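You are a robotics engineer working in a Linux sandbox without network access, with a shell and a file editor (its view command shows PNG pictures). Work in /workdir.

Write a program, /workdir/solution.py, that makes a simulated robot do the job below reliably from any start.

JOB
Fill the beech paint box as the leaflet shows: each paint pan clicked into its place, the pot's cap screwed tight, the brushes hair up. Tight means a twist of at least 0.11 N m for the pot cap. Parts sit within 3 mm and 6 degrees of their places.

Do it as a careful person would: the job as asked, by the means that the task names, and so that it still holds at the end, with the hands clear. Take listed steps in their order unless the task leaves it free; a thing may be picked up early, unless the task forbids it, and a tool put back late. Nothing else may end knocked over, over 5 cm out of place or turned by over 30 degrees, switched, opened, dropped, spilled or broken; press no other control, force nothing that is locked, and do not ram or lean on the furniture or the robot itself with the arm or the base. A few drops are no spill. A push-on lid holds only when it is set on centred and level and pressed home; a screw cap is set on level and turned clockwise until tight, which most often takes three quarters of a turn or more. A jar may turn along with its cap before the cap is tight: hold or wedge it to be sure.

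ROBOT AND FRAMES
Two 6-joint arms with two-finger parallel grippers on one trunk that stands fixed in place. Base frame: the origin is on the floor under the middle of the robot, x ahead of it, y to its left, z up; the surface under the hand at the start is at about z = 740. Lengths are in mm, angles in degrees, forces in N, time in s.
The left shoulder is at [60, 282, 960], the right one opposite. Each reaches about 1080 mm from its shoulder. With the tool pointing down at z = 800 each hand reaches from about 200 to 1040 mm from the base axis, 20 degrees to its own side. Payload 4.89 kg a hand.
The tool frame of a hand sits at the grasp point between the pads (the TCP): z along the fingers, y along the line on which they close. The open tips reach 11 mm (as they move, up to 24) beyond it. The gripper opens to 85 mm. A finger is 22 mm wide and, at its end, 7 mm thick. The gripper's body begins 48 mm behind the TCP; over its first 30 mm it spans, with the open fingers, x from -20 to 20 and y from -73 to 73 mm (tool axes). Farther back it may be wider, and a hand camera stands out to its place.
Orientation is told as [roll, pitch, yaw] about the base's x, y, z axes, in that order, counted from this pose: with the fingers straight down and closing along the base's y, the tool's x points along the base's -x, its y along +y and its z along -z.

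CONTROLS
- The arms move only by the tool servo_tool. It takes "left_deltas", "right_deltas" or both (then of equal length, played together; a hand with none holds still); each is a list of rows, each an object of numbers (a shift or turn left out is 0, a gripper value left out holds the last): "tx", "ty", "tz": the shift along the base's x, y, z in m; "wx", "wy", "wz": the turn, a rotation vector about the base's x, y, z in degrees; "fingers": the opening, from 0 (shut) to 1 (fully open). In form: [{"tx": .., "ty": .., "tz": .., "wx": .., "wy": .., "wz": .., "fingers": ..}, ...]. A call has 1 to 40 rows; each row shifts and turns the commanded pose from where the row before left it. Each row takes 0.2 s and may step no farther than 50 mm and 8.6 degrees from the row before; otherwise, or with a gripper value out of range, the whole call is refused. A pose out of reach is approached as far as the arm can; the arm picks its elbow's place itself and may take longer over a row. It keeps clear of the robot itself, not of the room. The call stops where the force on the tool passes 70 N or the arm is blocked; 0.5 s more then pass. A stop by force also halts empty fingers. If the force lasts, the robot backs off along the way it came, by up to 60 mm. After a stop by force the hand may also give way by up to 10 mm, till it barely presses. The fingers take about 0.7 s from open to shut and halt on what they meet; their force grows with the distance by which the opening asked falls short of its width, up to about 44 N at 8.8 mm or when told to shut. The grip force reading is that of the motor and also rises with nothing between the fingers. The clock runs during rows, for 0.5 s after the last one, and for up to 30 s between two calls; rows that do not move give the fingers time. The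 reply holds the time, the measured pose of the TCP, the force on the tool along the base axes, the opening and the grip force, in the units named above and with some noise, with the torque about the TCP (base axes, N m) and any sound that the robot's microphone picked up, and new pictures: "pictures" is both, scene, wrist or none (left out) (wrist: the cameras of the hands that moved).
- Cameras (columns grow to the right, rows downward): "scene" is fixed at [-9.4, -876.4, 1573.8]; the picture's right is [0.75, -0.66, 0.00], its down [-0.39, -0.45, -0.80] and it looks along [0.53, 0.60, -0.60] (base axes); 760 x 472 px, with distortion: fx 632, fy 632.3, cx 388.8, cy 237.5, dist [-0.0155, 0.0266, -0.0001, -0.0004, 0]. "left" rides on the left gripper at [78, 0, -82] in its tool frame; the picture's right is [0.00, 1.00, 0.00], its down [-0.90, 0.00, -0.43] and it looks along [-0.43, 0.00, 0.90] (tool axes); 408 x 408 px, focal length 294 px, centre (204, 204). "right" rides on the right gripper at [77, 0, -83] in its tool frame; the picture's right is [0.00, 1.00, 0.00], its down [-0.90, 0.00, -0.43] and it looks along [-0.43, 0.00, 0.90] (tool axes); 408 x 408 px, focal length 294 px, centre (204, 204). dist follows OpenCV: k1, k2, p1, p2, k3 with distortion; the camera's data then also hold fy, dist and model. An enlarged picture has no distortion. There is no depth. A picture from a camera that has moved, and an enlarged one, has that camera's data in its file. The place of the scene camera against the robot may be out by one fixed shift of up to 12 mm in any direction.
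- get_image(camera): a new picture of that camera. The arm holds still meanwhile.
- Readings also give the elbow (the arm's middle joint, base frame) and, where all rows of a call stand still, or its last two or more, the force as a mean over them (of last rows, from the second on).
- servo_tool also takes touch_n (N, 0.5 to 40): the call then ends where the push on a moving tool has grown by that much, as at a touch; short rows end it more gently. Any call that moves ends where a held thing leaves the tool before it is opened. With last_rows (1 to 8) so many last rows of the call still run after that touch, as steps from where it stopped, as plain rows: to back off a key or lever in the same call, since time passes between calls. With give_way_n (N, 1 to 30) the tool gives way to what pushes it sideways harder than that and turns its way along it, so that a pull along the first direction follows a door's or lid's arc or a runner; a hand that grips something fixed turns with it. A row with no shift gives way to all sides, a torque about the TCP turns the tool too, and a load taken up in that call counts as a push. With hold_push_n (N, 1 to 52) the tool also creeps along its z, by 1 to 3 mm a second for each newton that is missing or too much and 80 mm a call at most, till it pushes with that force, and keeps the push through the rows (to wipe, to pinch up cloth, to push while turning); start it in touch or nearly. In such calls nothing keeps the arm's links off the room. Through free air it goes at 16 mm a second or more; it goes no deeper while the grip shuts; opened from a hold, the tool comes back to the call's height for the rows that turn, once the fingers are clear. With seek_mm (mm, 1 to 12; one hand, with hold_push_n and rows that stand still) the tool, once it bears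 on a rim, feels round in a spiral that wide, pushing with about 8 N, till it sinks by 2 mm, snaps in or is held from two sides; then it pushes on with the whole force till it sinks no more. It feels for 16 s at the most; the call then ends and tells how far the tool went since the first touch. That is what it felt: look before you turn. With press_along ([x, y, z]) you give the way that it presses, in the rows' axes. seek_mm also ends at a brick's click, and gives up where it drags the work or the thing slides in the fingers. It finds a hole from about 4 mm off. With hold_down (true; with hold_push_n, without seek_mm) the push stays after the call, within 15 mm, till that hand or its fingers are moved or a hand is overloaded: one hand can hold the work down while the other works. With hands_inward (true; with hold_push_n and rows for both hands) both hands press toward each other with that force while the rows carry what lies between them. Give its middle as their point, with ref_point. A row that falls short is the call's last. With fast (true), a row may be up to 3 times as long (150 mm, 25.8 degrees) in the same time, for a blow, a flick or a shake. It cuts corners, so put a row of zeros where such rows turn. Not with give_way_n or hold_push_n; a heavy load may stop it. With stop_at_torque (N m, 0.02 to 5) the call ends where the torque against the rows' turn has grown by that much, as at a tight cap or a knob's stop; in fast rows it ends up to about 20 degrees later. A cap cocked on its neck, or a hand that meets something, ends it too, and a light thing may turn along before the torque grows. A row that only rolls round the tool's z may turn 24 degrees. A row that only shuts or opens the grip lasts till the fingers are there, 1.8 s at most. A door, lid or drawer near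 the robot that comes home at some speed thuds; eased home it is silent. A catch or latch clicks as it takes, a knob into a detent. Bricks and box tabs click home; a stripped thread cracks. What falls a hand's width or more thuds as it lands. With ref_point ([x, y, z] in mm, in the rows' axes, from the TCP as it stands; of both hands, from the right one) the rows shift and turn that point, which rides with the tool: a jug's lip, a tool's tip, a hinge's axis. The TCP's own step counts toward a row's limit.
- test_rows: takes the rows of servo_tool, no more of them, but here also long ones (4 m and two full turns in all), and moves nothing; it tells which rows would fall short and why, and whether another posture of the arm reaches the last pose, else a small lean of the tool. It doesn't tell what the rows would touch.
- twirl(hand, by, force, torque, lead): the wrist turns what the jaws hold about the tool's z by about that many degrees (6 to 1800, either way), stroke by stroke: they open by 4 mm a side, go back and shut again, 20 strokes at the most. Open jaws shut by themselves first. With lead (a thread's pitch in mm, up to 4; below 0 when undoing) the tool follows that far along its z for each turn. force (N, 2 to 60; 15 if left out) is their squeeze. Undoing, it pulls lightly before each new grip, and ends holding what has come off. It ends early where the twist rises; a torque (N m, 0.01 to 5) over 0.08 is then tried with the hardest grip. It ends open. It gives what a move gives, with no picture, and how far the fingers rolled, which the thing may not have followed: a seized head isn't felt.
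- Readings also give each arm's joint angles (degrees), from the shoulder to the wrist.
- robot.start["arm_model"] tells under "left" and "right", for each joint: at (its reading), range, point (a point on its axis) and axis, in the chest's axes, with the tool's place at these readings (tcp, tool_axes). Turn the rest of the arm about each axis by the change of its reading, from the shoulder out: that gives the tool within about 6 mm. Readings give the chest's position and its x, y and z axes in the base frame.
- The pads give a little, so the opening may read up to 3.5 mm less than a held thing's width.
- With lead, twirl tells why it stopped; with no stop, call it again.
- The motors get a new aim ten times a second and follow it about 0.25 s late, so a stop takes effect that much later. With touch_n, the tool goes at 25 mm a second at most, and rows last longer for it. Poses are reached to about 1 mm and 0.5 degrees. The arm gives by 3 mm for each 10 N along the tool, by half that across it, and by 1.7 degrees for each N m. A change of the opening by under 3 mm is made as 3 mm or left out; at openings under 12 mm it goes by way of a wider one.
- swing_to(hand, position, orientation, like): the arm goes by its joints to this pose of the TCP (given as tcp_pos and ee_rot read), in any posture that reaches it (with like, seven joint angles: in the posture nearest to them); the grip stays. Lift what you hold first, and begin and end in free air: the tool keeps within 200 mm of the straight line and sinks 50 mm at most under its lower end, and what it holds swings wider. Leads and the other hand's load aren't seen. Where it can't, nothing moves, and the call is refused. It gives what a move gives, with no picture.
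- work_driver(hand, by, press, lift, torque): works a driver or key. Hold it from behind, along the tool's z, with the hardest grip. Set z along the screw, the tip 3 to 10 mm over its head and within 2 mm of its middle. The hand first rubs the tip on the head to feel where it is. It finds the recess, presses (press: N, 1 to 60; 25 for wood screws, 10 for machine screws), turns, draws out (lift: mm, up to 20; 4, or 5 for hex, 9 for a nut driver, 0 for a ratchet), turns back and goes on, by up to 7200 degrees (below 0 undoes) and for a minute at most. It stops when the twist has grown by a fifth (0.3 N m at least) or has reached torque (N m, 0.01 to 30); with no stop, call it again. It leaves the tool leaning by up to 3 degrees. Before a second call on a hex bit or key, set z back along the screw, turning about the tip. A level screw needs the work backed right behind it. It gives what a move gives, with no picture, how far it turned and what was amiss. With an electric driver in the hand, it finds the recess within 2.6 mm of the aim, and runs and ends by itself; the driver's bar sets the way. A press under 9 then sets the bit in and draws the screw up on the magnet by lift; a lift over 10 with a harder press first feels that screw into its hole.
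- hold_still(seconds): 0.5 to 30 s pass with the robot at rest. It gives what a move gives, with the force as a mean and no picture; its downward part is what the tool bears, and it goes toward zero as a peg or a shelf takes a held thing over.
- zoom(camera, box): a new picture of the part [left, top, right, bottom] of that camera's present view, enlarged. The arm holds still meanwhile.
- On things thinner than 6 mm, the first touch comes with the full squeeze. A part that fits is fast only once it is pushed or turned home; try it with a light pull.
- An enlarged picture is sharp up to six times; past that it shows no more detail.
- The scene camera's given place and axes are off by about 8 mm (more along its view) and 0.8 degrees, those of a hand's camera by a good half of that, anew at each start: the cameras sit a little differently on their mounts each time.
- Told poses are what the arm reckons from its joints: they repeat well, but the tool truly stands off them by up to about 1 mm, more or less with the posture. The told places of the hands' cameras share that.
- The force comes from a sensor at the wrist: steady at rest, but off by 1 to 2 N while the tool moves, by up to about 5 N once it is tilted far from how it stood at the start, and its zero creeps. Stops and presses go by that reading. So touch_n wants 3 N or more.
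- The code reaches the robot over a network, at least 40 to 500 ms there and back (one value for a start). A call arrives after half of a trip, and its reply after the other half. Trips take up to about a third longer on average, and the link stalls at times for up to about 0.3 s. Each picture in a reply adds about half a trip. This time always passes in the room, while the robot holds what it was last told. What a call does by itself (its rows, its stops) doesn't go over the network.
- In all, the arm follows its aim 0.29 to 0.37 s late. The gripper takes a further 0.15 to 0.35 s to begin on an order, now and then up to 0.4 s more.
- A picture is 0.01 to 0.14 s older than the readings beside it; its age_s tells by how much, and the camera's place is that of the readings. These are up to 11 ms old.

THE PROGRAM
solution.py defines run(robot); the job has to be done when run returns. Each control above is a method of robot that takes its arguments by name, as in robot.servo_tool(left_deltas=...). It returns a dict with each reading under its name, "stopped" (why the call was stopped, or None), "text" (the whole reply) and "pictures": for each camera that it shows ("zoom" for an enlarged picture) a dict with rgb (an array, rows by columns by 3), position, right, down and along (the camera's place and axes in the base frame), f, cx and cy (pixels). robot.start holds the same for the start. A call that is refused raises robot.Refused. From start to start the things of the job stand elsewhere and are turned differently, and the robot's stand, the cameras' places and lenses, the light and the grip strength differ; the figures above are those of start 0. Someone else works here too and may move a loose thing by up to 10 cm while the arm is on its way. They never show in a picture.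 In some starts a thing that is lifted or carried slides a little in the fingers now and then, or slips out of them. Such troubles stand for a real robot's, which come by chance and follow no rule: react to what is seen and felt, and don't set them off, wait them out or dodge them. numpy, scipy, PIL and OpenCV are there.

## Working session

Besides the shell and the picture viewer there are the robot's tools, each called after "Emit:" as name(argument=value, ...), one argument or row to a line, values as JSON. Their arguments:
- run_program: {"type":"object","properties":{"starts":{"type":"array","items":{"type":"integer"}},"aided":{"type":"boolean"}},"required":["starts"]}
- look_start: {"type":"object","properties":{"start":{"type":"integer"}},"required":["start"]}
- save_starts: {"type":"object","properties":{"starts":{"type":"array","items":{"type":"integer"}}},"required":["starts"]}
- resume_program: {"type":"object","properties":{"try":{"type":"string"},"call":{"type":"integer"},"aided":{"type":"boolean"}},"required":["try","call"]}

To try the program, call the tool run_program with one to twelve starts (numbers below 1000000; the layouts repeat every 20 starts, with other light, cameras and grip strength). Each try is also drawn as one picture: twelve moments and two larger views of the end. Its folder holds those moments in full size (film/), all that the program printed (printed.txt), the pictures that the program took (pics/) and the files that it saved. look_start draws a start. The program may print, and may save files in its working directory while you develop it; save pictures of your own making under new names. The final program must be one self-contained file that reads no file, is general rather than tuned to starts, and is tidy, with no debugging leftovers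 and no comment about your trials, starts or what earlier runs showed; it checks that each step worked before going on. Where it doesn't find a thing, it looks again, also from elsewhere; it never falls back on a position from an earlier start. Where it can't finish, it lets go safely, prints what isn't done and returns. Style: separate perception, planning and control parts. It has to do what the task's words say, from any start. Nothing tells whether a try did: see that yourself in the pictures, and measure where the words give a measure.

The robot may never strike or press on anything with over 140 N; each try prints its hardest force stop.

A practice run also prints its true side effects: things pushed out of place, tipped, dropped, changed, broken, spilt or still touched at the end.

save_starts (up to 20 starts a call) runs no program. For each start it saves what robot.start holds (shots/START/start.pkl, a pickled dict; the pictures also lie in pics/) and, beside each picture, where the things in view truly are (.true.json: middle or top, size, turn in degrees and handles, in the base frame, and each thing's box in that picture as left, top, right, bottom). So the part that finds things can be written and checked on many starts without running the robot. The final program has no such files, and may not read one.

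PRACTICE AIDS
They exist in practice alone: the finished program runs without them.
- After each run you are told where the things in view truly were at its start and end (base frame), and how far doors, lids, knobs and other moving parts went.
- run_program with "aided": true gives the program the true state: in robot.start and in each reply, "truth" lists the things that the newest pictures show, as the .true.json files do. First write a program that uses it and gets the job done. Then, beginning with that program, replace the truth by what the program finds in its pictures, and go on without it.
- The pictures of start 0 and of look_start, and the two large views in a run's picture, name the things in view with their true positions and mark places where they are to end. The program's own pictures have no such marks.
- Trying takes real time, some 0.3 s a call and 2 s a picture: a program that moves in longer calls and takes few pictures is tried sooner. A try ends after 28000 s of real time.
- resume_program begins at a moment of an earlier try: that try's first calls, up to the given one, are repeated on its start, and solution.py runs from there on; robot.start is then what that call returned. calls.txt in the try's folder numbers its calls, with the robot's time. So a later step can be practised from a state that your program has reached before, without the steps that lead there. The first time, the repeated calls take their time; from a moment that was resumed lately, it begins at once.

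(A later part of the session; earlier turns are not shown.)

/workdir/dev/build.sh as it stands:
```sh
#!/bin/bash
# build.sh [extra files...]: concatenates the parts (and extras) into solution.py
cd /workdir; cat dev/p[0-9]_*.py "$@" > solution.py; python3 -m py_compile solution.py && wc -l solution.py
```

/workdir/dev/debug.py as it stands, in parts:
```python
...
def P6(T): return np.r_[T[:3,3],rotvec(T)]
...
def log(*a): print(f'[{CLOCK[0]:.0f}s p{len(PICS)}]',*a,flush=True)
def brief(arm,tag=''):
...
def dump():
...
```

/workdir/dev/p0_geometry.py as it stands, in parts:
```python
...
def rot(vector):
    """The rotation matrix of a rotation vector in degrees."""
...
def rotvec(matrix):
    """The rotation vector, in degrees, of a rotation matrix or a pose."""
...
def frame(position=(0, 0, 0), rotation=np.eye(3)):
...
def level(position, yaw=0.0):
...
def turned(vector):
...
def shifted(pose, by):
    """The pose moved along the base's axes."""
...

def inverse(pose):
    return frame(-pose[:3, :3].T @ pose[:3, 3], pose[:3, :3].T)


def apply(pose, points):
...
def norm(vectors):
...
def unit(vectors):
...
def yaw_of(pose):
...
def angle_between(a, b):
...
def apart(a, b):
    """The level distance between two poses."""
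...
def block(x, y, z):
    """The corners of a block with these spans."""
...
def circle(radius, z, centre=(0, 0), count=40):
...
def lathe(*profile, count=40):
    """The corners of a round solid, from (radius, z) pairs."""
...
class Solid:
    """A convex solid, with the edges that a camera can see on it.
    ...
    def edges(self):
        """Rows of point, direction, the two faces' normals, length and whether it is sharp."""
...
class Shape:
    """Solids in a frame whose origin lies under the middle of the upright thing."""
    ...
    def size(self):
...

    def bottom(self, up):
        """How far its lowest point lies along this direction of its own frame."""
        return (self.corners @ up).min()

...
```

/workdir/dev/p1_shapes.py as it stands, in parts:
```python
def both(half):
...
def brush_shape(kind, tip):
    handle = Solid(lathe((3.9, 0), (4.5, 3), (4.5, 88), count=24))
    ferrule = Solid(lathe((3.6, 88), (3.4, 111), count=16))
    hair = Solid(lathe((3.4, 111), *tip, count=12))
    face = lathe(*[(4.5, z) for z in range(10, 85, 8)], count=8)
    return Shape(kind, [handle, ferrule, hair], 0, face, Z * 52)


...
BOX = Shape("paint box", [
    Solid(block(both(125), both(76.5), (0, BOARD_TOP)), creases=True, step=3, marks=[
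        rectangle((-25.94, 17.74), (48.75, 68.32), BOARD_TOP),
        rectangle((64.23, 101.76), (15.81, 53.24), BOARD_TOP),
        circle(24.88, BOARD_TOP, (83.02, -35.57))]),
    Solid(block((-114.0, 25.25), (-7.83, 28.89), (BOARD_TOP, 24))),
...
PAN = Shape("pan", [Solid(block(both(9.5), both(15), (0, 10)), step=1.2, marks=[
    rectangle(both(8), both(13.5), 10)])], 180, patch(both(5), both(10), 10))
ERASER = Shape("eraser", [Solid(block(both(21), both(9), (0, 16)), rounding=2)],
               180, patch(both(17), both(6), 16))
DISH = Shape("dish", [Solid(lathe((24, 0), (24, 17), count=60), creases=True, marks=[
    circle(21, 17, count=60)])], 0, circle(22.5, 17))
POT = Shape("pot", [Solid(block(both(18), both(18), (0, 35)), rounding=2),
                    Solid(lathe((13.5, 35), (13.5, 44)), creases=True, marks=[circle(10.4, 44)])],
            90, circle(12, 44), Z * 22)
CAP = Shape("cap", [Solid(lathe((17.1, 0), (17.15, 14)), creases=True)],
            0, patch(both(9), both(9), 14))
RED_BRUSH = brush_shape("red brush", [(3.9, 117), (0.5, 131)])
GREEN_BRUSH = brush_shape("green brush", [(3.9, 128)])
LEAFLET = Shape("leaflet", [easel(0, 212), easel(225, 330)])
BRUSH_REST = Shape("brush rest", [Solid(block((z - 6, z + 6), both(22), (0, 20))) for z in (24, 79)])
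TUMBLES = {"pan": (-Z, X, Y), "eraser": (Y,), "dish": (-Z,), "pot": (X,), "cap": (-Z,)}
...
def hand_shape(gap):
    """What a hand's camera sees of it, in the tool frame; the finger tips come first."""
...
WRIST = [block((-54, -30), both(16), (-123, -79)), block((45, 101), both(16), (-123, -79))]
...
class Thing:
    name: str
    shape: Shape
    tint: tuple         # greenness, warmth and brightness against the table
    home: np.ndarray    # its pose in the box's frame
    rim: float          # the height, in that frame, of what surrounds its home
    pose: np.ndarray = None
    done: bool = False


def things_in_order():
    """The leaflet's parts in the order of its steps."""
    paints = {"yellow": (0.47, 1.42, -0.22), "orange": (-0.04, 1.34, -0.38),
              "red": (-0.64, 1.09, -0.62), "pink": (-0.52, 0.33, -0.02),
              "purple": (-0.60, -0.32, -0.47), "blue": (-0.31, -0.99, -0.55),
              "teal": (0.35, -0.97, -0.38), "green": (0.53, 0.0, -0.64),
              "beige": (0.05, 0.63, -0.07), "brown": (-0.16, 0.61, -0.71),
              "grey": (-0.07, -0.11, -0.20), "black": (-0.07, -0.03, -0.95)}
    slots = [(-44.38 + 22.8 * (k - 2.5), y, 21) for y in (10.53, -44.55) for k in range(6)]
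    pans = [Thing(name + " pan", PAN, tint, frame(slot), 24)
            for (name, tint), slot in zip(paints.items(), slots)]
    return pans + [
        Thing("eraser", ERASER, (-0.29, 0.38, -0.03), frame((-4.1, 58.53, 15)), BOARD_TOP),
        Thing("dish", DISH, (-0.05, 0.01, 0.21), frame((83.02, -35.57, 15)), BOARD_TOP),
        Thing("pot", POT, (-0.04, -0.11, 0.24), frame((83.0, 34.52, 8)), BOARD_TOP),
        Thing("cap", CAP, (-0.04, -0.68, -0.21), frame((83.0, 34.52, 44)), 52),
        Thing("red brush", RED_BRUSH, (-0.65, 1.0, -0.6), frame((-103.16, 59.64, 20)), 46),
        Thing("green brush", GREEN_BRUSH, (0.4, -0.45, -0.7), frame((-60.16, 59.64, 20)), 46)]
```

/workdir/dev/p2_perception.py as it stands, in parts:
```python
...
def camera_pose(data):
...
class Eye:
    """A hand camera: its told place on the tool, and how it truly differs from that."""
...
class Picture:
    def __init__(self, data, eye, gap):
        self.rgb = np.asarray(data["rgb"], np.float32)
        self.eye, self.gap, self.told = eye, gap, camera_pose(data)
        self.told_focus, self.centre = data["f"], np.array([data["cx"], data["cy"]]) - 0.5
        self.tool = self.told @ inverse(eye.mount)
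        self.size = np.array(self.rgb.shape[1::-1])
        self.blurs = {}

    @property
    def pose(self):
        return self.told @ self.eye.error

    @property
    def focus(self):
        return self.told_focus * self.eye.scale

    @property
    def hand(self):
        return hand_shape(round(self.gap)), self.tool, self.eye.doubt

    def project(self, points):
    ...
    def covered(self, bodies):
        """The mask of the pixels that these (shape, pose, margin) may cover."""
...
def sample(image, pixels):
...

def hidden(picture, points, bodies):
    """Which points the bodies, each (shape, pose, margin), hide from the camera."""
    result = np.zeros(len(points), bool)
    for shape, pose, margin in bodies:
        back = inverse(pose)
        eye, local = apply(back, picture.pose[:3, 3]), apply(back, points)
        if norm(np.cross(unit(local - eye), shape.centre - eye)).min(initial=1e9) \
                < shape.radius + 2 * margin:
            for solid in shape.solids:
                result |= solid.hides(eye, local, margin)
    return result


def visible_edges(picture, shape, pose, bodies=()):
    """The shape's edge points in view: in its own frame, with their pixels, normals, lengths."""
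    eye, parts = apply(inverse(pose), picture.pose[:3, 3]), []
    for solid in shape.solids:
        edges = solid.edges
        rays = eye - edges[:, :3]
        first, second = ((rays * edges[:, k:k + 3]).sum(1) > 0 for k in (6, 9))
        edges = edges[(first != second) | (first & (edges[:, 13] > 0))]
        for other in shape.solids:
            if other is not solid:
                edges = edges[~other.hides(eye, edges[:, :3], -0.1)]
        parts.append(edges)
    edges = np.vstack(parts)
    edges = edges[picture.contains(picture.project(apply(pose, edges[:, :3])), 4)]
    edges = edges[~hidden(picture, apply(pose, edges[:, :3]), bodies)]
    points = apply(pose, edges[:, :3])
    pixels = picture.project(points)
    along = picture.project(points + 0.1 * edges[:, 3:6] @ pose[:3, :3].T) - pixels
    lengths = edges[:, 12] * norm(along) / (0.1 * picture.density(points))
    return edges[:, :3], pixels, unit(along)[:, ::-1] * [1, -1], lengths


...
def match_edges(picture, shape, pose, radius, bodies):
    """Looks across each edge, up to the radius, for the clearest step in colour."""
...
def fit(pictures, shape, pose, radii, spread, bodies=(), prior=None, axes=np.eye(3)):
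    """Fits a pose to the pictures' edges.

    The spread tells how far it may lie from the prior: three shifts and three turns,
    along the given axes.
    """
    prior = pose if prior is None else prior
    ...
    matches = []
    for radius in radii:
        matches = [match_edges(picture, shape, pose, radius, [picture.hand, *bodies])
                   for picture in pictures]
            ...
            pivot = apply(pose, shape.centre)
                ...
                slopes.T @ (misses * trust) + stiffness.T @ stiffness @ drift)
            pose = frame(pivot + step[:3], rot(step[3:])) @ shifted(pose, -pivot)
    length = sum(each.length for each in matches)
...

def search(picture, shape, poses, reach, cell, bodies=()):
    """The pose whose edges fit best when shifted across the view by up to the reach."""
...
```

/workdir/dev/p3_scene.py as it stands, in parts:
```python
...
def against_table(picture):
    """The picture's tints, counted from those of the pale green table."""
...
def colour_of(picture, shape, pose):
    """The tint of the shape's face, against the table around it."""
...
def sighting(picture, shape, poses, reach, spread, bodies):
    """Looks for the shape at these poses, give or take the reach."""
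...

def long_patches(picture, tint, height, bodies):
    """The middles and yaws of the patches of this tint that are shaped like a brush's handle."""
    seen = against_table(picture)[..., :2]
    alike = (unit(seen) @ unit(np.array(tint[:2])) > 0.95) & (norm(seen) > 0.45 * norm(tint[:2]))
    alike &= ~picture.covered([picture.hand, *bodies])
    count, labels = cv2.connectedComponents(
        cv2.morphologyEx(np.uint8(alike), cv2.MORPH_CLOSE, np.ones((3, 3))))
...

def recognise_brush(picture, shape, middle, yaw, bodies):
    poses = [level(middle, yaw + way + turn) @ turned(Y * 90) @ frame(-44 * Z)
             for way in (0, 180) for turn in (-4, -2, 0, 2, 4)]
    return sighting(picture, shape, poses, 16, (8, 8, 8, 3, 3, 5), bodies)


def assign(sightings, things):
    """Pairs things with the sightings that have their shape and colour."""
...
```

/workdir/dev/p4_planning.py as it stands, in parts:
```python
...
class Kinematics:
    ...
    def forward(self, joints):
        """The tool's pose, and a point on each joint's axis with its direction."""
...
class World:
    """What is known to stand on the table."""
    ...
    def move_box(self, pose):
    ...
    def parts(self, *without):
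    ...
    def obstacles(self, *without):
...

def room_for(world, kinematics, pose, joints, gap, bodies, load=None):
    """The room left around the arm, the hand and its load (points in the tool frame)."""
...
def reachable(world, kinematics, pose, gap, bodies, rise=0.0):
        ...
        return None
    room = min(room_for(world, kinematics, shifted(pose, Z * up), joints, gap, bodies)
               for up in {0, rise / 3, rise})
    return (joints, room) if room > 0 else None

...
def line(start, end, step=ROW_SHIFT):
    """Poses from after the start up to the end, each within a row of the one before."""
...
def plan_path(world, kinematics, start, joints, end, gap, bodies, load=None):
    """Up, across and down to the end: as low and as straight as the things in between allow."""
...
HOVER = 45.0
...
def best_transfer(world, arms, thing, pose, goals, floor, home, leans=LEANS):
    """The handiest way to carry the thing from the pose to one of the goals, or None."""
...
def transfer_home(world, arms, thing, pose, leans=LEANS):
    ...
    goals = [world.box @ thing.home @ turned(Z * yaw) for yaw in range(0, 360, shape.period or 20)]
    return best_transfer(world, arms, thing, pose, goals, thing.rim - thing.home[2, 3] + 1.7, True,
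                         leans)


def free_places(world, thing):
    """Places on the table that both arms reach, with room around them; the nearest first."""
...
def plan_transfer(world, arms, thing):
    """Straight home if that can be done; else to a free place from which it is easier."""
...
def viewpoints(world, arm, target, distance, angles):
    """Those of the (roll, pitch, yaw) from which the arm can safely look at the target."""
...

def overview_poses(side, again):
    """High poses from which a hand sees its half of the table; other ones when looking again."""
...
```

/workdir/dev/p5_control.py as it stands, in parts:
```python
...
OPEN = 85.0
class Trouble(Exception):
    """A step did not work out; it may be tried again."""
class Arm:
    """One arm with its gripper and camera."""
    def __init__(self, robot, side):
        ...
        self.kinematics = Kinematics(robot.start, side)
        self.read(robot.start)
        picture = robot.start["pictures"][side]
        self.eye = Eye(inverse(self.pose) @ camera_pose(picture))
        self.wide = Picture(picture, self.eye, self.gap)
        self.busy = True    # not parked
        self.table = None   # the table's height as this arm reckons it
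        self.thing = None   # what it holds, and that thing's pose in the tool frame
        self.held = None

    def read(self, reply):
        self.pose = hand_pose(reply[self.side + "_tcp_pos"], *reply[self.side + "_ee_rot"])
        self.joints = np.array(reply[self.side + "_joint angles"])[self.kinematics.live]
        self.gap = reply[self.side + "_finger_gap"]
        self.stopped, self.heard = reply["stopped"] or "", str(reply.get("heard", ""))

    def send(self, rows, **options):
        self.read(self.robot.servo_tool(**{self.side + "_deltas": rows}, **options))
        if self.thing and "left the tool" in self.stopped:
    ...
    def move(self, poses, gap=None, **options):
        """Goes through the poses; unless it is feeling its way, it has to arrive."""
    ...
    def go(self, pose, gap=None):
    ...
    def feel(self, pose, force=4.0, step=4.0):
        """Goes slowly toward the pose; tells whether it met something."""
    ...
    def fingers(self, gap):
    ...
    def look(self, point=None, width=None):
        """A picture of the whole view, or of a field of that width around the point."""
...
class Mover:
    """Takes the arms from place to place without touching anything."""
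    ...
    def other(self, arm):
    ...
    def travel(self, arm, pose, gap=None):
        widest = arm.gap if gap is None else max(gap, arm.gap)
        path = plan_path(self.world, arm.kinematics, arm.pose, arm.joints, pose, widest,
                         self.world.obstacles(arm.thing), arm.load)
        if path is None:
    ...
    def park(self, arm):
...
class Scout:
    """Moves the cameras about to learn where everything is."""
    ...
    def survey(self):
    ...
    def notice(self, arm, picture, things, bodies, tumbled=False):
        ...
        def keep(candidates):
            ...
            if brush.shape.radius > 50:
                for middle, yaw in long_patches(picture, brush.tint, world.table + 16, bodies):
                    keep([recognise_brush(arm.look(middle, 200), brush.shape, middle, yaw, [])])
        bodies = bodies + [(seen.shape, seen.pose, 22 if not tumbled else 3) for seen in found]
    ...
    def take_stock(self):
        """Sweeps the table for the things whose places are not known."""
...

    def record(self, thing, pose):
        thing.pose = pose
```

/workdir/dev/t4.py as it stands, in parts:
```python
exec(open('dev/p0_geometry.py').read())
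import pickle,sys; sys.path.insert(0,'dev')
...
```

```bash
cd /workdir; python3 - <<'EOF'
import re
def sub(f,a,b,n=1):
    s=open(f).read(); assert s.count(a)>=1,(f,a); 
    s=s.replace(a,b) if n==0 else s.replace(a,b,n); open(f,'w').write(s)
f='dev/p0_geometry.py'
sub(f,'''    def bottom(self, up):''','''    @property
    def slender(self):
        return self.size[2] > 5 * self.size[0]

    def bottom(self, up):''')
f='dev/p1_shapes.py'
sub(f,'''    handle = Solid(lathe((3.9, 0), (4.5, 3), (4.5, 88), count=24))
    ferrule = Solid(lathe((3.6, 88), (3.4, 111), count=16))
    hair = Solid(lathe((3.4, 111), *tip, count=12))
    face = lathe(*[(4.5, z) for z in range(10, 85, 8)], count=8)''','''    handle = Solid(lathe((2.8, 0), (4.35, 3), (4.5, 55), (4.0, 88.5), count=24))
    ferrule = Solid(lathe((3.8, 88.5), (3.4, 111), count=16))
    hair = Solid(lathe((3.4, 111), (4.2, 116), *tip, count=12))
    face = lathe(*[(1.0, z) for z in range(10, 85, 4)], count=3)''')
sub(f,'''[(3.9, 117), (0.5, 131)]''','''[(2.7, 125), (0.4, 131)]''')
sub(f,'''[(3.9, 128)]''','''[(3.9, 128.3)]''')
sub(f,'''BRUSH_REST = Shape("brush rest", [Solid(block((z - 6, z + 6), both(22), (0, 20))) for z in (24, 79)])''','''BRUSH_REST = Shape("brush rest", [Solid(block((x - 5.5, x + 5.5), both(22), (0, 20)))
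                                  for x in (25, 80)])
BRUSH_HEIGHT = 16.0''')
sub(f,'''    rim: float          # the height, in that frame, of what surrounds its home
    pose: np.ndarray = None
    done: bool = False
''','''    depth: float        # how far it goes down from where it first meets its seat
    pose: np.ndarray = None
    done: bool = False
''')
s=open(f).read()
i=s.index('    pans = [Thing(')
s=s[:i]+'''    pans = [Thing(name + " pan", PAN, tint, frame(slot), 3)
            for (name, tint), slot in zip(paints.items(), slots)]
    return pans + [
        Thing("eraser", ERASER, (-0.29, 0.38, -0.03), frame((-4.1, 58.53, 15)), 5),
        Thing("dish", DISH, (-0.05, 0.01, 0.21), frame((83.02, -35.57, 15)), 5),
        Thing("pot", POT, (-0.04, -0.11, 0.24), frame((83.0, 34.52, 8)), 12),
        Thing("cap", CAP, (-0.04, -0.68, -0.21), frame((83.0, 34.52, 44)), 8),
        Thing("red brush", RED_BRUSH, (-0.55, 0.9, -0.65), frame((-103.16, 59.64, 20)), 26),
        Thing("green brush", GREEN_BRUSH, (0.35, -0.35, -0.7), frame((-60.16, 59.64, 20)), 26)]
'''
open(f,'w').write(s)
for f in ('dev/p4_planning.py','dev/p5_control.py'):
    s=open(f).read()
    s=re.sub(r'(\S*)shape\.radius > 50',r'\1shape.slender',s)
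    s=re.sub(r'(\S*)shape\.radius < 50',r'not \1shape.slender',s)
    open(f,'w').write(s)
f='dev/p4_planning.py'
sub(f,'''    return best_transfer(world, arms, thing, pose, goals, thing.rim - thing.home[2, 3] + 1.7, True,
                         leans)''','''    floor = 2.5 if shape is CAP else thing.depth + 1.7
    return best_transfer(world, arms, thing, pose, goals, floor, True, leans)''')
sub(f,'''def room_for(world''','''def arm_bodies(kinematics, joints, gap):
    """The whole arm, as something to keep clear of or to look past."""
    tool, points, _ = kinematics.forward(joints)
    chain = [apply(tool, -140 * Z), apply(tool, -242 * Z), *points[4:0:-1]]
    ball = unit(block(*[(-1, 0, 1)] * 3))
    links = [Solid(np.vstack([a + radius * ball, b + radius * ball]))
             for a, b, radius in zip(chain, chain[1:], (50, 62, 62, 65, 80))]
    wrist = [Solid(apply(tool, corners)) for corners in WRIST]
    return [(Shape("arm", links + wrist), frame(), 0.0), (hand_shape(round(gap)), tool, 6.0)]


def room_for(world''')
sub(f,'''    room = min(room_for(world, kinematics, shifted(pose, Z * up), joints, gap, bodies)
               for up in {0, rise / 3, rise})
    return''','''    ways = [0 * Z] + [way * part for way in (Z, -pose[:3, 2]) for part in (rise / 3, rise) if rise]
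    room = min(room_for(world, kinematics, shifted(pose, way), joints, gap, bodies) for way in ways)
    return''')
sub(f,'''def overview_poses(''','''def witness_viewpoint(world, arm, holder, target):
    """Where the arm sees the target past the holder's hand, and across that hand's own view."""
    holding = arm_bodies(holder.kinematics, holder.joints, holder.gap)
    keep_off = [(shape, pose, 60.0) for shape, pose, _ in holding]
    screens = holding + world.obstacles(holder.thing)
    sight = target - (holder.pose @ holder.eye.mount)[:3, 3]
    around = circle(9, 0, count=6) + target
    options = []
    for distance in (330, 430, 530):
        angles = product((-25, 0, 25), (0, 20, 40, 55), range(-150, 151, 30))
        for pose, joints in viewpoints(world, arm, target, distance, angles):
            camera = (pose @ arm.eye.mount)[:3, 3]
            across = norm(np.cross(unit(sight), unit(target - camera)))
            seen = 1 - hidden(camera, around, screens).mean()
            cost = distance / 1000 + abs(joints - arm.joints).max() / 500 - across - 2 * seen
            options.append((cost, pose, joints))
    for _, pose, joints in sorted(options, key=lambda option: option[0]):
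        if room_for(world, arm.kinematics, pose, joints, 85, keep_off) > 0:
            yield pose


def overview_poses(''')
f='dev/p2_perception.py'
sub(f,'''def hidden(picture, points, bodies):
    """Which points the bodies, each (shape, pose, margin), hide from the camera."""''','''def hidden(camera, points, bodies):
    """Which points the bodies, each (shape, pose, margin), hide from a camera at that place."""''')
sub(f,'''apply(back, picture.pose[:3, 3]), apply(back, points)''','''apply(back, camera), apply(back, points)''')
sub(f,'''hidden(picture, apply(pose, edges[:, :3]), bodies)''','''hidden(picture.pose[:3, 3], apply(pose, edges[:, :3]), bodies)''')
f='dev/p5_control.py'
sub(f,'''        self.read(robot.start)
        picture = robot.start["pictures"][side]
        self.eye = Eye(inverse(self.pose) @ camera_pose(picture))
        self.wide = Picture(picture, self.eye, self.gap)
        self.busy = True    # not parked
        self.table = None   # the table's height as this arm reckons it
        self.thing = None   # what it holds, and that thing's pose in the tool frame
        self.held = None
''','''        self.busy = True    # not parked
        self.table = None   # the table's height as this arm reckons it
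        self.thing = None   # what it holds, and that thing's pose in the tool frame
        self.held = None
        self.read(robot.start)
        picture = robot.start["pictures"][side]
        self.eye = Eye(inverse(self.pose) @ camera_pose(picture))
        self.wide = Picture(picture, self.eye, self.gap)
''')
sub(f,'''str(reply.get("heard", ""))
''','''str(reply.get("heard", ""))
        if self.thing:
            self.thing.pose = self.pose @ self.held
''')
sub(f,'''        path = plan_path(self.world, arm.kinematics, arm.pose, arm.joints, pose, widest,
                         self.world.obstacles(arm.thing), arm.load)''','''        bodies = self.world.obstacles(arm.thing) + self.other(arm).bodies(25.0)
        path = plan_path(self.world, arm.kinematics, arm.pose, arm.joints, pose, widest, bodies,
                         arm.load)''')
sub(f,'''    @property
    def load(self):''','''    def bodies(self, margin=0.0):
        return [(shape, pose, own + margin)
                for shape, pose, own in arm_bodies(self.kinematics, self.joints, self.gap)]

    @property
    def load(self):''')
EOF
grep -n "slender" dev/p[45]*.py; cat dev/t11.py
```

```text
dev/p4_planning.py:294:    floors = (2.5 - lowest if lowest > 8 and shape.slender else 2.5, floor)
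dev/p4_planning.py:322:    if upward(pose)[2] < 0.5 and not shape.slender:
dev/p4_planning.py:349:        next_up = up if shape.slender else X if up[2] < -0.5 else Z
dev/p5_control.py:220:        shapes = list({thing.shape: None for thing in things if not thing.shape.slender})
dev/p5_control.py:232:            if brush.shape.slender:
dev/p5_control.py:247:            known += [(seen.shape, seen.pose, 22 if seen.shape.slender else 5) for seen in found]
exec(open('dev/lib.py').read())
class A:
    def __init__(s,st,side):
        s.side=side; s.kinematics=Kinematics(st,side); s.joints=s.kinematics.solve(parking_pose(side)); s.busy=False; s.eye=Eye(told_mount(st,side)); s.pose=parking_pose(side)
LF={0:(892,-30,.5),1:(824,-186,.5),2:(756,-30,2),3:(732,30,-4),4:(752,-14,-1),5:(752,-34,-1),6:(748,138,.5),7:(748,114,2),8:(748,-174,-1),9:(848,94,.5)}
for s in eval(sys.argv[1]):
    st=load_start(s); tr=truths(s); arms=[A(st,'left'),A(st,'right')]
    w=World(things_in_order()); b=tr['beech paint box']; w.box=level([*b['centre'][:2],740],b['yaw']); w.leaflet=level([*LF[s][:2],740],LF[s][2])
    for t in w.things:
        n={'eraser':'block eraser','dish':'mixing dish','pot':'square water pot','cap':'pot cap'}.get(t.name,t.name.replace(' pan',' paint pan').replace(' brush',' paintbrush'))
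        if n not in tr: continue
        d=tr[n]
        if 'brush' in n:
            yaw=(d['yaw']+90)%180-90-90
            t.pose=t.shape.resting(-X,[*d['centre'][:2],751.5],yaw)
            w.brush_rests[n]=level([*t.pose[:2,3],740],yaw)
        else: t.pose=level([*d['centre'][:2],740],d['yaw'])
    out=[]
    for t in w.things:
        if t.pose is None: continue
        for k in range(3):
            t0=time.time(); m=plan_transfer(w,arms,t); t1=time.time()
            if m is None: out.append(f'{t.name}:NONE'); break
            a=m.arm; p0=shifted(t.pose@m.hold,Z*HOVER); p1=shifted(m.goal@m.hold,Z*(t.rim-t.home[2,3]+15 if m.home else 30))
            pa=plan_path(w,a.kinematics,a.pose,a.joints,p0,m.opening,w.obstacles())
            pb=plan_path(w,a.kinematics,p0,a.kinematics.solve(p0),p1,m.width,w.obstacles(t),apply(inverse(m.hold),t.shape.corners))
            lean=angle_between(p0[:3,2],-Z)
            out.append(f"{t.name.split()[0]}:{a.side[0]}{'' if m.home else '*'} w{m.width:.0f} l{lean:.0f} p{pa and len(pa)},{pb and len(pb)} t{t1-t0:.1f}+{time.time()-t1:.1f}")
            for o in arms:
                o.busy=o is a; o.pose=shifted(p1,Z*30) if o is a else parking_pose(o.side); o.joints=o.kinematics.solve(o.pose)
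            t.pose=m.goal
            if m.home: t.done=True; break
    print(s,' | '.join(out)); t0=time.time(); print([len(varied_viewpoints(w,a,w.box[:3,3]+20*Z,5)) for a in arms],time.time()-t0)
```

```bash
cd /workdir; python3 - <<'EOF'
def sub(f,a,b,n=1):
    s=open(f).read(); assert s.count(a)>=1,(f,a); 
    s=s.replace(a,b) if n==0 else s.replace(a,b,n); open(f,'w').write(s)
f='dev/p3_scene.py'
sub(f,'''def recognise_brush(picture, shape, middle, yaw, bodies):
    poses = [level(middle, yaw + way + turn) @ turned(Y * 90) @ frame(-44 * Z)
             for way in (0, 180) for turn in (-4, -2, 0, 2, 4)]
    return sighting(picture, shape, poses, 16, (8, 8, 8, 3, 3, 5), bodies)
''','''def recognise_brush(picture, brush, middle, yaw, bodies):
    """The brush along this line; its coloured handle tells which way it points."""
    found = []
    for way in (0, 180):
        poses = [level(middle, yaw + way + turn) @ turned(Y * 90) @ frame(-44 * Z)
                 for turn in range(-8, 9, 2)]
        seen = sighting(picture, brush.shape, poses, 16, (8, 8, 1, 1, 1, 5), bodies)
        along = np.arange(2, 126, 2)
        pixels = picture.project(apply(seen.pose, np.outer(along, Z)))
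        painted = has_hue(sample(against_table(picture), pixels[None])[0], brush.tint)
        found.append((seen.quality + (painted == (along < 88)).mean(), seen))
    return max(found, key=lambda each: each[0])[1]
''')
sub(f,'''    seen = against_table(picture)[..., :2]
    alike = (unit(seen) @ unit(np.array(tint[:2])) > 0.95) & (norm(seen) > 0.45 * norm(tint[:2]))
    alike &= ~picture.covered([picture.hand, *bodies])
''','''    alike = has_hue(against_table(picture), tint) & ~picture.covered([picture.hand, *bodies])
''')
sub(f,'''def long_patches(''','''def has_hue(seen, tint):
    seen, tint = seen[..., :2], np.array(tint[:2])
    return (unit(seen) @ unit(tint) > 0.94) & (norm(seen) > 0.45 * norm(tint))


def long_patches(''')
f='dev/p0_geometry.py'
sub(f,'''def inverse(pose):''','''def swivelled(pose, pivot, turn):
    """The pose turned about a point, by a rotation vector along the base's axes."""
    return frame(pivot, rot(turn)) @ shifted(pose, -pivot)


def inverse(pose):''')
f='dev/p2_perception.py'
sub(f,'''pose = frame(pivot + step[:3], rot(step[3:])) @ shifted(pose, -pivot)''','''pose = shifted(swivelled(pose, pivot, step[3:]), step[:3])''')
f='dev/p5_control.py'
sub(f,'''long_patches(picture, brush.tint, world.table + 16, bodies):
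                    keep([recognise_brush(arm.look(middle, 200), brush.shape, middle, yaw, [])])''','''long_patches(picture, brush.tint, arm.table + BRUSH_HEIGHT, bodies):
                    keep([recognise_brush(arm.look(middle, 200), brush, middle, yaw, [])])''')
sub(f,'''    def record(self, thing, pose):
        thing.pose = pose
''','''    def record(self, thing, pose):
        thing.pose = pose
        if thing.shape.slender:
            self.examine(thing)
            if thing.pose[2, 3] > self.world.table + 10:
                along = thing.pose[:3, 2]
                self.world.brush_rests[thing.name] = level(
                    (*thing.pose[:2, 3], self.world.table), np.degrees(np.arctan2(along[1], along[0])))

    def examine(self, thing):
        """Measures a thing's height and tilt as well, by looking at it from two sides."""
        shape, middle = thing.shape, apply(thing.pose, thing.shape.centre)
        arm, poses = stereo_viewpoints(self.world, self.arms, thing)
        pictures = []
        for pose in poses:
            self.mover.send(arm, pose, OPEN)
            pictures.append(arm.look(middle, 2 * shape.radius + 40))
        pose = fit(pictures, shape, thing.pose, (4, 3, 2, 1.2, 0.8), (6, 6, 6, 5, 5, 5),
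                   self.world.parts(thing)).pose
        thing.pose = pose
''')
f='dev/p4_planning.py'
sub(f,'''def witness_viewpoint(''','''def stereo_viewpoints(world, arms, thing):
    """An arm, and two poses from which it sees the thing well from different sides."""
    middle, options = apply(thing.pose, thing.shape.centre), []
    long_way = thing.pose[:3, 2] * thing.shape.slender
    for arm in arms:
        angles = product((-22, 0, 22), (0, 25, 42), range(-135, 136, 45))
        views = [(pose, joints, unit((pose @ arm.eye.mount)[:3, 3] - middle))
                 for pose, joints in viewpoints(world, arm, middle, 270, angles)]
        for first, second in product(views, views):
            spread = angle_between(*(np.cross(view[2], long_way) if long_way.any() else view[2]
                                     for view in (first, second)))
            cost = (abs(first[1] - arm.joints).max() + abs(first[1] - second[1]).max()
                    + (0 if arm.busy else 80) - 8 * min(spread, 45)
                    + 150 * sum(abs(view[2] @ long_way) for view in (first, second)))
            options.append((cost, arm, (first[0], second[0])))
    return min(options, key=lambda option: option[0])[1:]


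def witness_viewpoint(''')
EOF
cat > dev/p6_job.py <<'EOF'


class Gauge:
    """Measures from close by: the thing to be taken, the thing held, and its place in the box."""

    def __init__(self, world, mover):
        self.world, self.mover = world, mover

    def lying(self, arm, thing):
        """The thing's pose, if it still lies about where it was seen; else None."""
        shape, pose = thing.shape, thing.pose
        lowest = apply(pose, shape.corners)[:, 2].min()
        if abs(lowest - arm.table) < 3:
            pose = shifted(pose, Z * (arm.table - lowest))
        middle = apply(pose, shape.centre)
        turns = (0, -4, 4, -8, 8) if shape.period else (0, -2, 2) if shape.slender else (0,)
        seen = sighting(arm.look(middle, 2 * shape.radius + 30), shape,
                        [swivelled(pose, middle, Z * turn) for turn in turns], 7,
                        (5, 5, 0.5, 0.3, 0.3, 6), self.world.parts(thing))
        log('lying', thing.name, round(seen.quality, 2), seen.tint, P6(inverse(pose) @ seen.pose))
        return seen.pose if seen.quality > 0.42 and assign([seen], [thing]) else None

    def box(self, arm, pictures, bodies, rough):
        """The box's pose as this arm sees it, if it stands about where it was; else None."""
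        pose = self.world.box
        if rough:
            poses = [pose @ turned(Z * yaw) for yaw in (0, -2, 2, -4, 4)]
            pose = search(pictures[0], BOX, poses, 12, 1.5, [pictures[0].hand, *bodies])[1]
        prior = level((*pose[:2, 3], arm.table), yaw_of(pose))
        result = fit(pictures, BOX, pose, (3, 2, 1, 0.5) if rough else (1, 0.5),
                     (10, 10, 0.8, 0.15, 0.15, 4), bodies, prior)
        log('box', round(result.support, 2), round(result.length), P6(inverse(self.world.box) @ result.pose))
        return result.pose if result.support > 0.45 else None

    def load(self, arm, rough):
        """Measures the box and the held thing in the same pictures; False if the box is gone."""
        world, thing = self.world, arm.thing
        shape = thing.shape
        foot, seat = thing.pose[:3, 3], apply(world.box @ thing.home, Z * thing.depth)
        width = norm(foot - seat) + 2 * min(shape.radius, 30) + 15
        pictures = [arm.look(), arm.look((foot + seat) / 2 + 5 * Z, width)]
        box = self.box(arm, pictures, world.parts(), rough)
        if box is None:
            return False
        world.move_box(box)
        bodies = world.parts(thing)
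        result = fit(pictures[1:], shape, thing.pose, (2, 1.2, 0.7, 0.4) if rough else (0.7, 0.4),
                     (2, 0.4, 0.6, 1, 4, 1), bodies, axes=arm.pose[:3, :3])
        change = inverse(arm.pose) @ result.pose @ inverse(arm.held)
        log('load', round(result.support, 2), round(result.length), P6(inverse(thing.pose) @ result.pose))
        arm.hold(thing, result.pose)
        return True

    def witness(self, arm):
        """Measures the held thing with both hands' cameras, tied together by the box."""
        world, thing, other = self.world, arm.thing, self.mover.other(arm)
        shape = thing.shape
        middle = apply(thing.pose, shape.centre)
        if not other.busy:
            for pose in witness_viewpoints(world, other, arm, apply(thing.pose, 4 * Z)):
                try:
                    self.mover.travel(other, pose, OPEN)
                    break
                except Trouble:
                    continue
        screens = arm.bodies(1.0)
        far = [other.look(apply(world.box, BOX.centre), 300),
               other.look(middle - 12 * Z, 2 * shape.radius + 50)]
        box = self.box(other, far, world.parts() + screens, True)
        if box is None:
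            raise Trouble("the other hand cannot see the box")
        for picture in far:
            picture.told = world.box @ inverse(box) @ picture.told
            picture.screens = screens
        near = [arm.look(apply(thing.pose, 15 * Z), 80)]
        result = fit(near + far[1:], shape, thing.pose, (4, 2.5, 1.5, 0.8, 0.5), (6, 1, 6, 1.5, 12, 1.5),
                     world.parts(thing), axes=arm.pose[:3, :3])
        log('witness', round(result.support, 2), [round(m.length) for m in result.matches], P6(inverse(thing.pose) @ result.pose))
        arm.hold(thing, result.pose)

    def seated(self, arm, thing):
        """Whether the thing is seen to sit in its place."""
        world, shape = self.world, thing.shape
        home = nearest_home(world, thing)
        picture = arm.look(apply(home, shape.centre), 2 * shape.radius + 25)
        result = fit([picture], shape, home, (2, 1.2, 0.7), (3, 3, 0.5, 2, 2, 4),
                     world.parts(thing) + [(BOX, world.box, -0.5)] * shape.slender)
        log('seated', round(result.support, 2), round(result.length), P6(inverse(home) @ result.pose), colour_of(picture, shape, result.pose))
        return True


class Handler:
    """Takes things up and puts them down."""

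    def __init__(self, world, mover, scout):
        self.world, self.mover, self.scout = world, mover, scout
        self.gauge = Gauge(world, mover)

    def approach(self, thing):
        """Brings a hand over the thing, and makes sure that it lies there."""
        for _ in range(4):
            transfer = plan_transfer(self.world, self.mover.arms, thing)
            if transfer is None:
                raise Trouble("no hand can take it")
            arm, expected = transfer.arm, thing.pose
            log('plan', thing.name, arm.side, transfer.home, P6(transfer.hold), transfer.width)
            self.mover.send(arm, shifted(expected @ transfer.hold, Z * HOVER), transfer.opening)
            thing.pose = self.gauge.lying(arm, thing)
            if thing.pose is None:
                raise Trouble("it is not where it was")
            if apart(expected, thing.pose) < 3:
                return transfer
        raise Trouble("it does not keep its place")

    def take(self, thing):
        transfer = self.approach(thing)
        arm, grasp = transfer.arm, thing.pose @ transfer.hold
        arm.go(shifted(grasp, Z * 22))
        if arm.feel(grasp):
            arm.go(shifted(grasp, Z * HOVER))
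            raise Trouble("the fingers met something")
        arm.fingers(0)
        brief(arm, 'gripped')
        if not -4.5 < arm.gap - transfer.width < 2:
            arm.fingers(transfer.opening)
            arm.go(shifted(grasp, Z * HOVER))
            raise Trouble("the fingers did not get hold of it")
        arm.hold(thing, arm.pose @ frame(-Y * apply(inverse(arm.pose) @ thing.pose, thing.shape.centre)[1])
                 @ inverse(arm.pose) @ thing.pose)
        arm.go(shifted(arm.pose, Z * HOVER))
        return transfer

    def let_go(self, arm):
        thing, arm.thing = arm.thing, None
        arm.fingers(arm.gap + 9)
        arm.go(arm.pose @ frame(-Z * HOVER))

    def set_down(self, transfer):
        arm = transfer.arm
        pose = transfer.goal @ inverse(arm.held)
        self.mover.send(arm, shifted(pose, Z * HOVER))
        arm.go(shifted(pose, Z * 15))
        arm.feel(shifted(pose, -8 * Z))
        brief(arm, 'set down')
        self.let_go(arm)

    def line_up(self, arm, height, witness):
        """Brings the held thing to that height right over its seat."""
        thing = arm.thing
        for attempt in range(4):
            above = shifted(nearest_home(self.world, thing), Z * (thing.depth + height))
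            miss = inverse(above) @ thing.pose
            log('miss', P6(miss))
            if attempt and norm(miss[:2, 3]) < 0.35 and norm(rotvec(miss)) < 1:
                return
            pose = above @ inverse(arm.held)
            arm.move(line(arm.pose, shifted(pose, 5 * Z)) + [pose])
            self.gauge.load(arm, False)
            if witness:
                self.gauge.witness(arm)

    def put_home(self, transfer):
        arm, thing = transfer.arm, transfer.arm.thing
        self.mover.send(arm, shifted(transfer.goal @ inverse(arm.held), Z * HOVER))
        if not self.gauge.load(arm, True):
            raise Trouble("the box is gone")
        witness = thing.shape.slender
        if witness:
            self.gauge.witness(arm)
        for attempt in range(3):
            self.line_up(arm, 3, witness)
            start = arm.pose
            arm.feel(shifted(start, -Z * (thing.depth + 3 + 15)), step=3)
            height = (inverse(self.world.box @ thing.home) @ thing.pose)[2, 3]
            brief(arm, f'touch at {height:.1f}')
            if height < thing.depth - 1.2:
                break
            arm.go(shifted(start, 2 * Z))
            self.gauge.load(arm, True)
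        else:
            raise Trouble("it does not go in")
        if thing.shape is PAN:
            arm.feel(shifted(arm.pose, -25 * Z), 26, 2)
            brief(arm, 'press')
            if 'snap' not in arm.heard:
                arm.feel(shifted(arm.pose, -15 * Z), 18, 2)
                brief(arm, 'press2')
        if thing.shape is CAP:
            self.screw(arm)
        self.let_go(arm)
        self.gauge.seated(arm, thing)
        thing.pose, thing.done = nearest_home(self.world, thing), True

    def screw(self, arm):
        for _ in range(3):
            arm.read(arm.robot.twirl(hand=arm.side, by=900, force=20, torque=0.18, lead=3))
            brief(arm, 'twirl'); log(arm.reply['text'][-600:])
            if 'torque' in arm.stopped or 'twist' in arm.stopped: break
EOF
python3 - <<'EOF'
def sub(f,a,b,n=1):
    s=open(f).read(); assert s.count(a)>=1,(f,a); 
    s=s.replace(a,b) if n==0 else s.replace(a,b,n); open(f,'w').write(s)
import os; os.chdir('/workdir')
f='dev/p4_planning.py'
sub(f,'def witness_viewpoint(','def witness_viewpoints(')
sub(f,'''def free_places(''','''def nearest_home(world, thing):
    """The thing's place in the box, turned about its z as like its present pose as may be."""
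    home, period = world.box @ thing.home, thing.shape.period
    yaw = yaw_of(inverse(home) @ thing.pose)
    return home @ turned(Z * (period * round(yaw / period) if period else yaw))


def free_places(''')
f='dev/p5_control.py'
sub(f,'''    def send(self, rows, **options):''','''    def hold(self, thing, pose):
        self.thing, self.held, thing.pose = thing, inverse(self.pose) @ pose, pose

    def send(self, rows, **options):''')
f='dev/p2_perception.py'
sub(f,'''        self.blurs = {}
''','''        self.blurs = {}
        self.screens = []   # what else of the robot may stand in this view
''')
sub(f,'''match_edges(picture, shape, pose, radius, [picture.hand, *bodies])''','''match_edges(picture, shape, pose, radius, [picture.hand, *picture.screens, *bodies])''')
EOF
cat > dev/exp2.py <<'EOF'
_recb=recognise_brush
def recognise_brush(*a):
    s=_recb(*a); log('recb',s.shape.kind,round(s.quality,2),s.tint,apply(s.pose,s.shape.centre),s.pose[:3,2]); return s
ORDER=list(range(18))
def run(robot):
    world=World(things_in_order()); arms=[Arm(robot,s) for s in ('left','right')]
    mover=Mover(world,arms); scout=Scout(world,mover); h=Handler(world,mover,scout)
    try:
        scout.survey()
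        log('tables',[a.table for a in arms],'cpu',_tm.process_time())
        for t in world.things[12:]: log(t.name,None if t.pose is None else (apply(t.pose,t.shape.centre),t.pose[:3,2]))
        for i in ORDER:
            t=world.things[i]; TAG[0]=t.name
            for k in range(4):
                try:
                    if t.pose is None: scout.take_stock()
                    if t.pose is None: break
                    tr=h.take(t)
                    if tr.home: h.put_home(tr); break
                    h.set_down(tr)
                except Trouble as e:
                    log('TROUBLE',t.name,e)
                    for a in arms:
                        brief(a)
                        if a.thing:
                            if 'slipped' not in str(e): return
                            a.thing=None; a.fingers(OPEN); a.go(shifted(a.pose,Z*60)); a.look()
                    t.pose=None
        for a in arms: mover.park(a)
        log('cpu',_tm.process_time())
    except Exception: _tb.print_exc()
    finally: dump()
EOF
dev/build.sh dev/debug.py dev/exp2.py
```

```text
1771 solution.py
```

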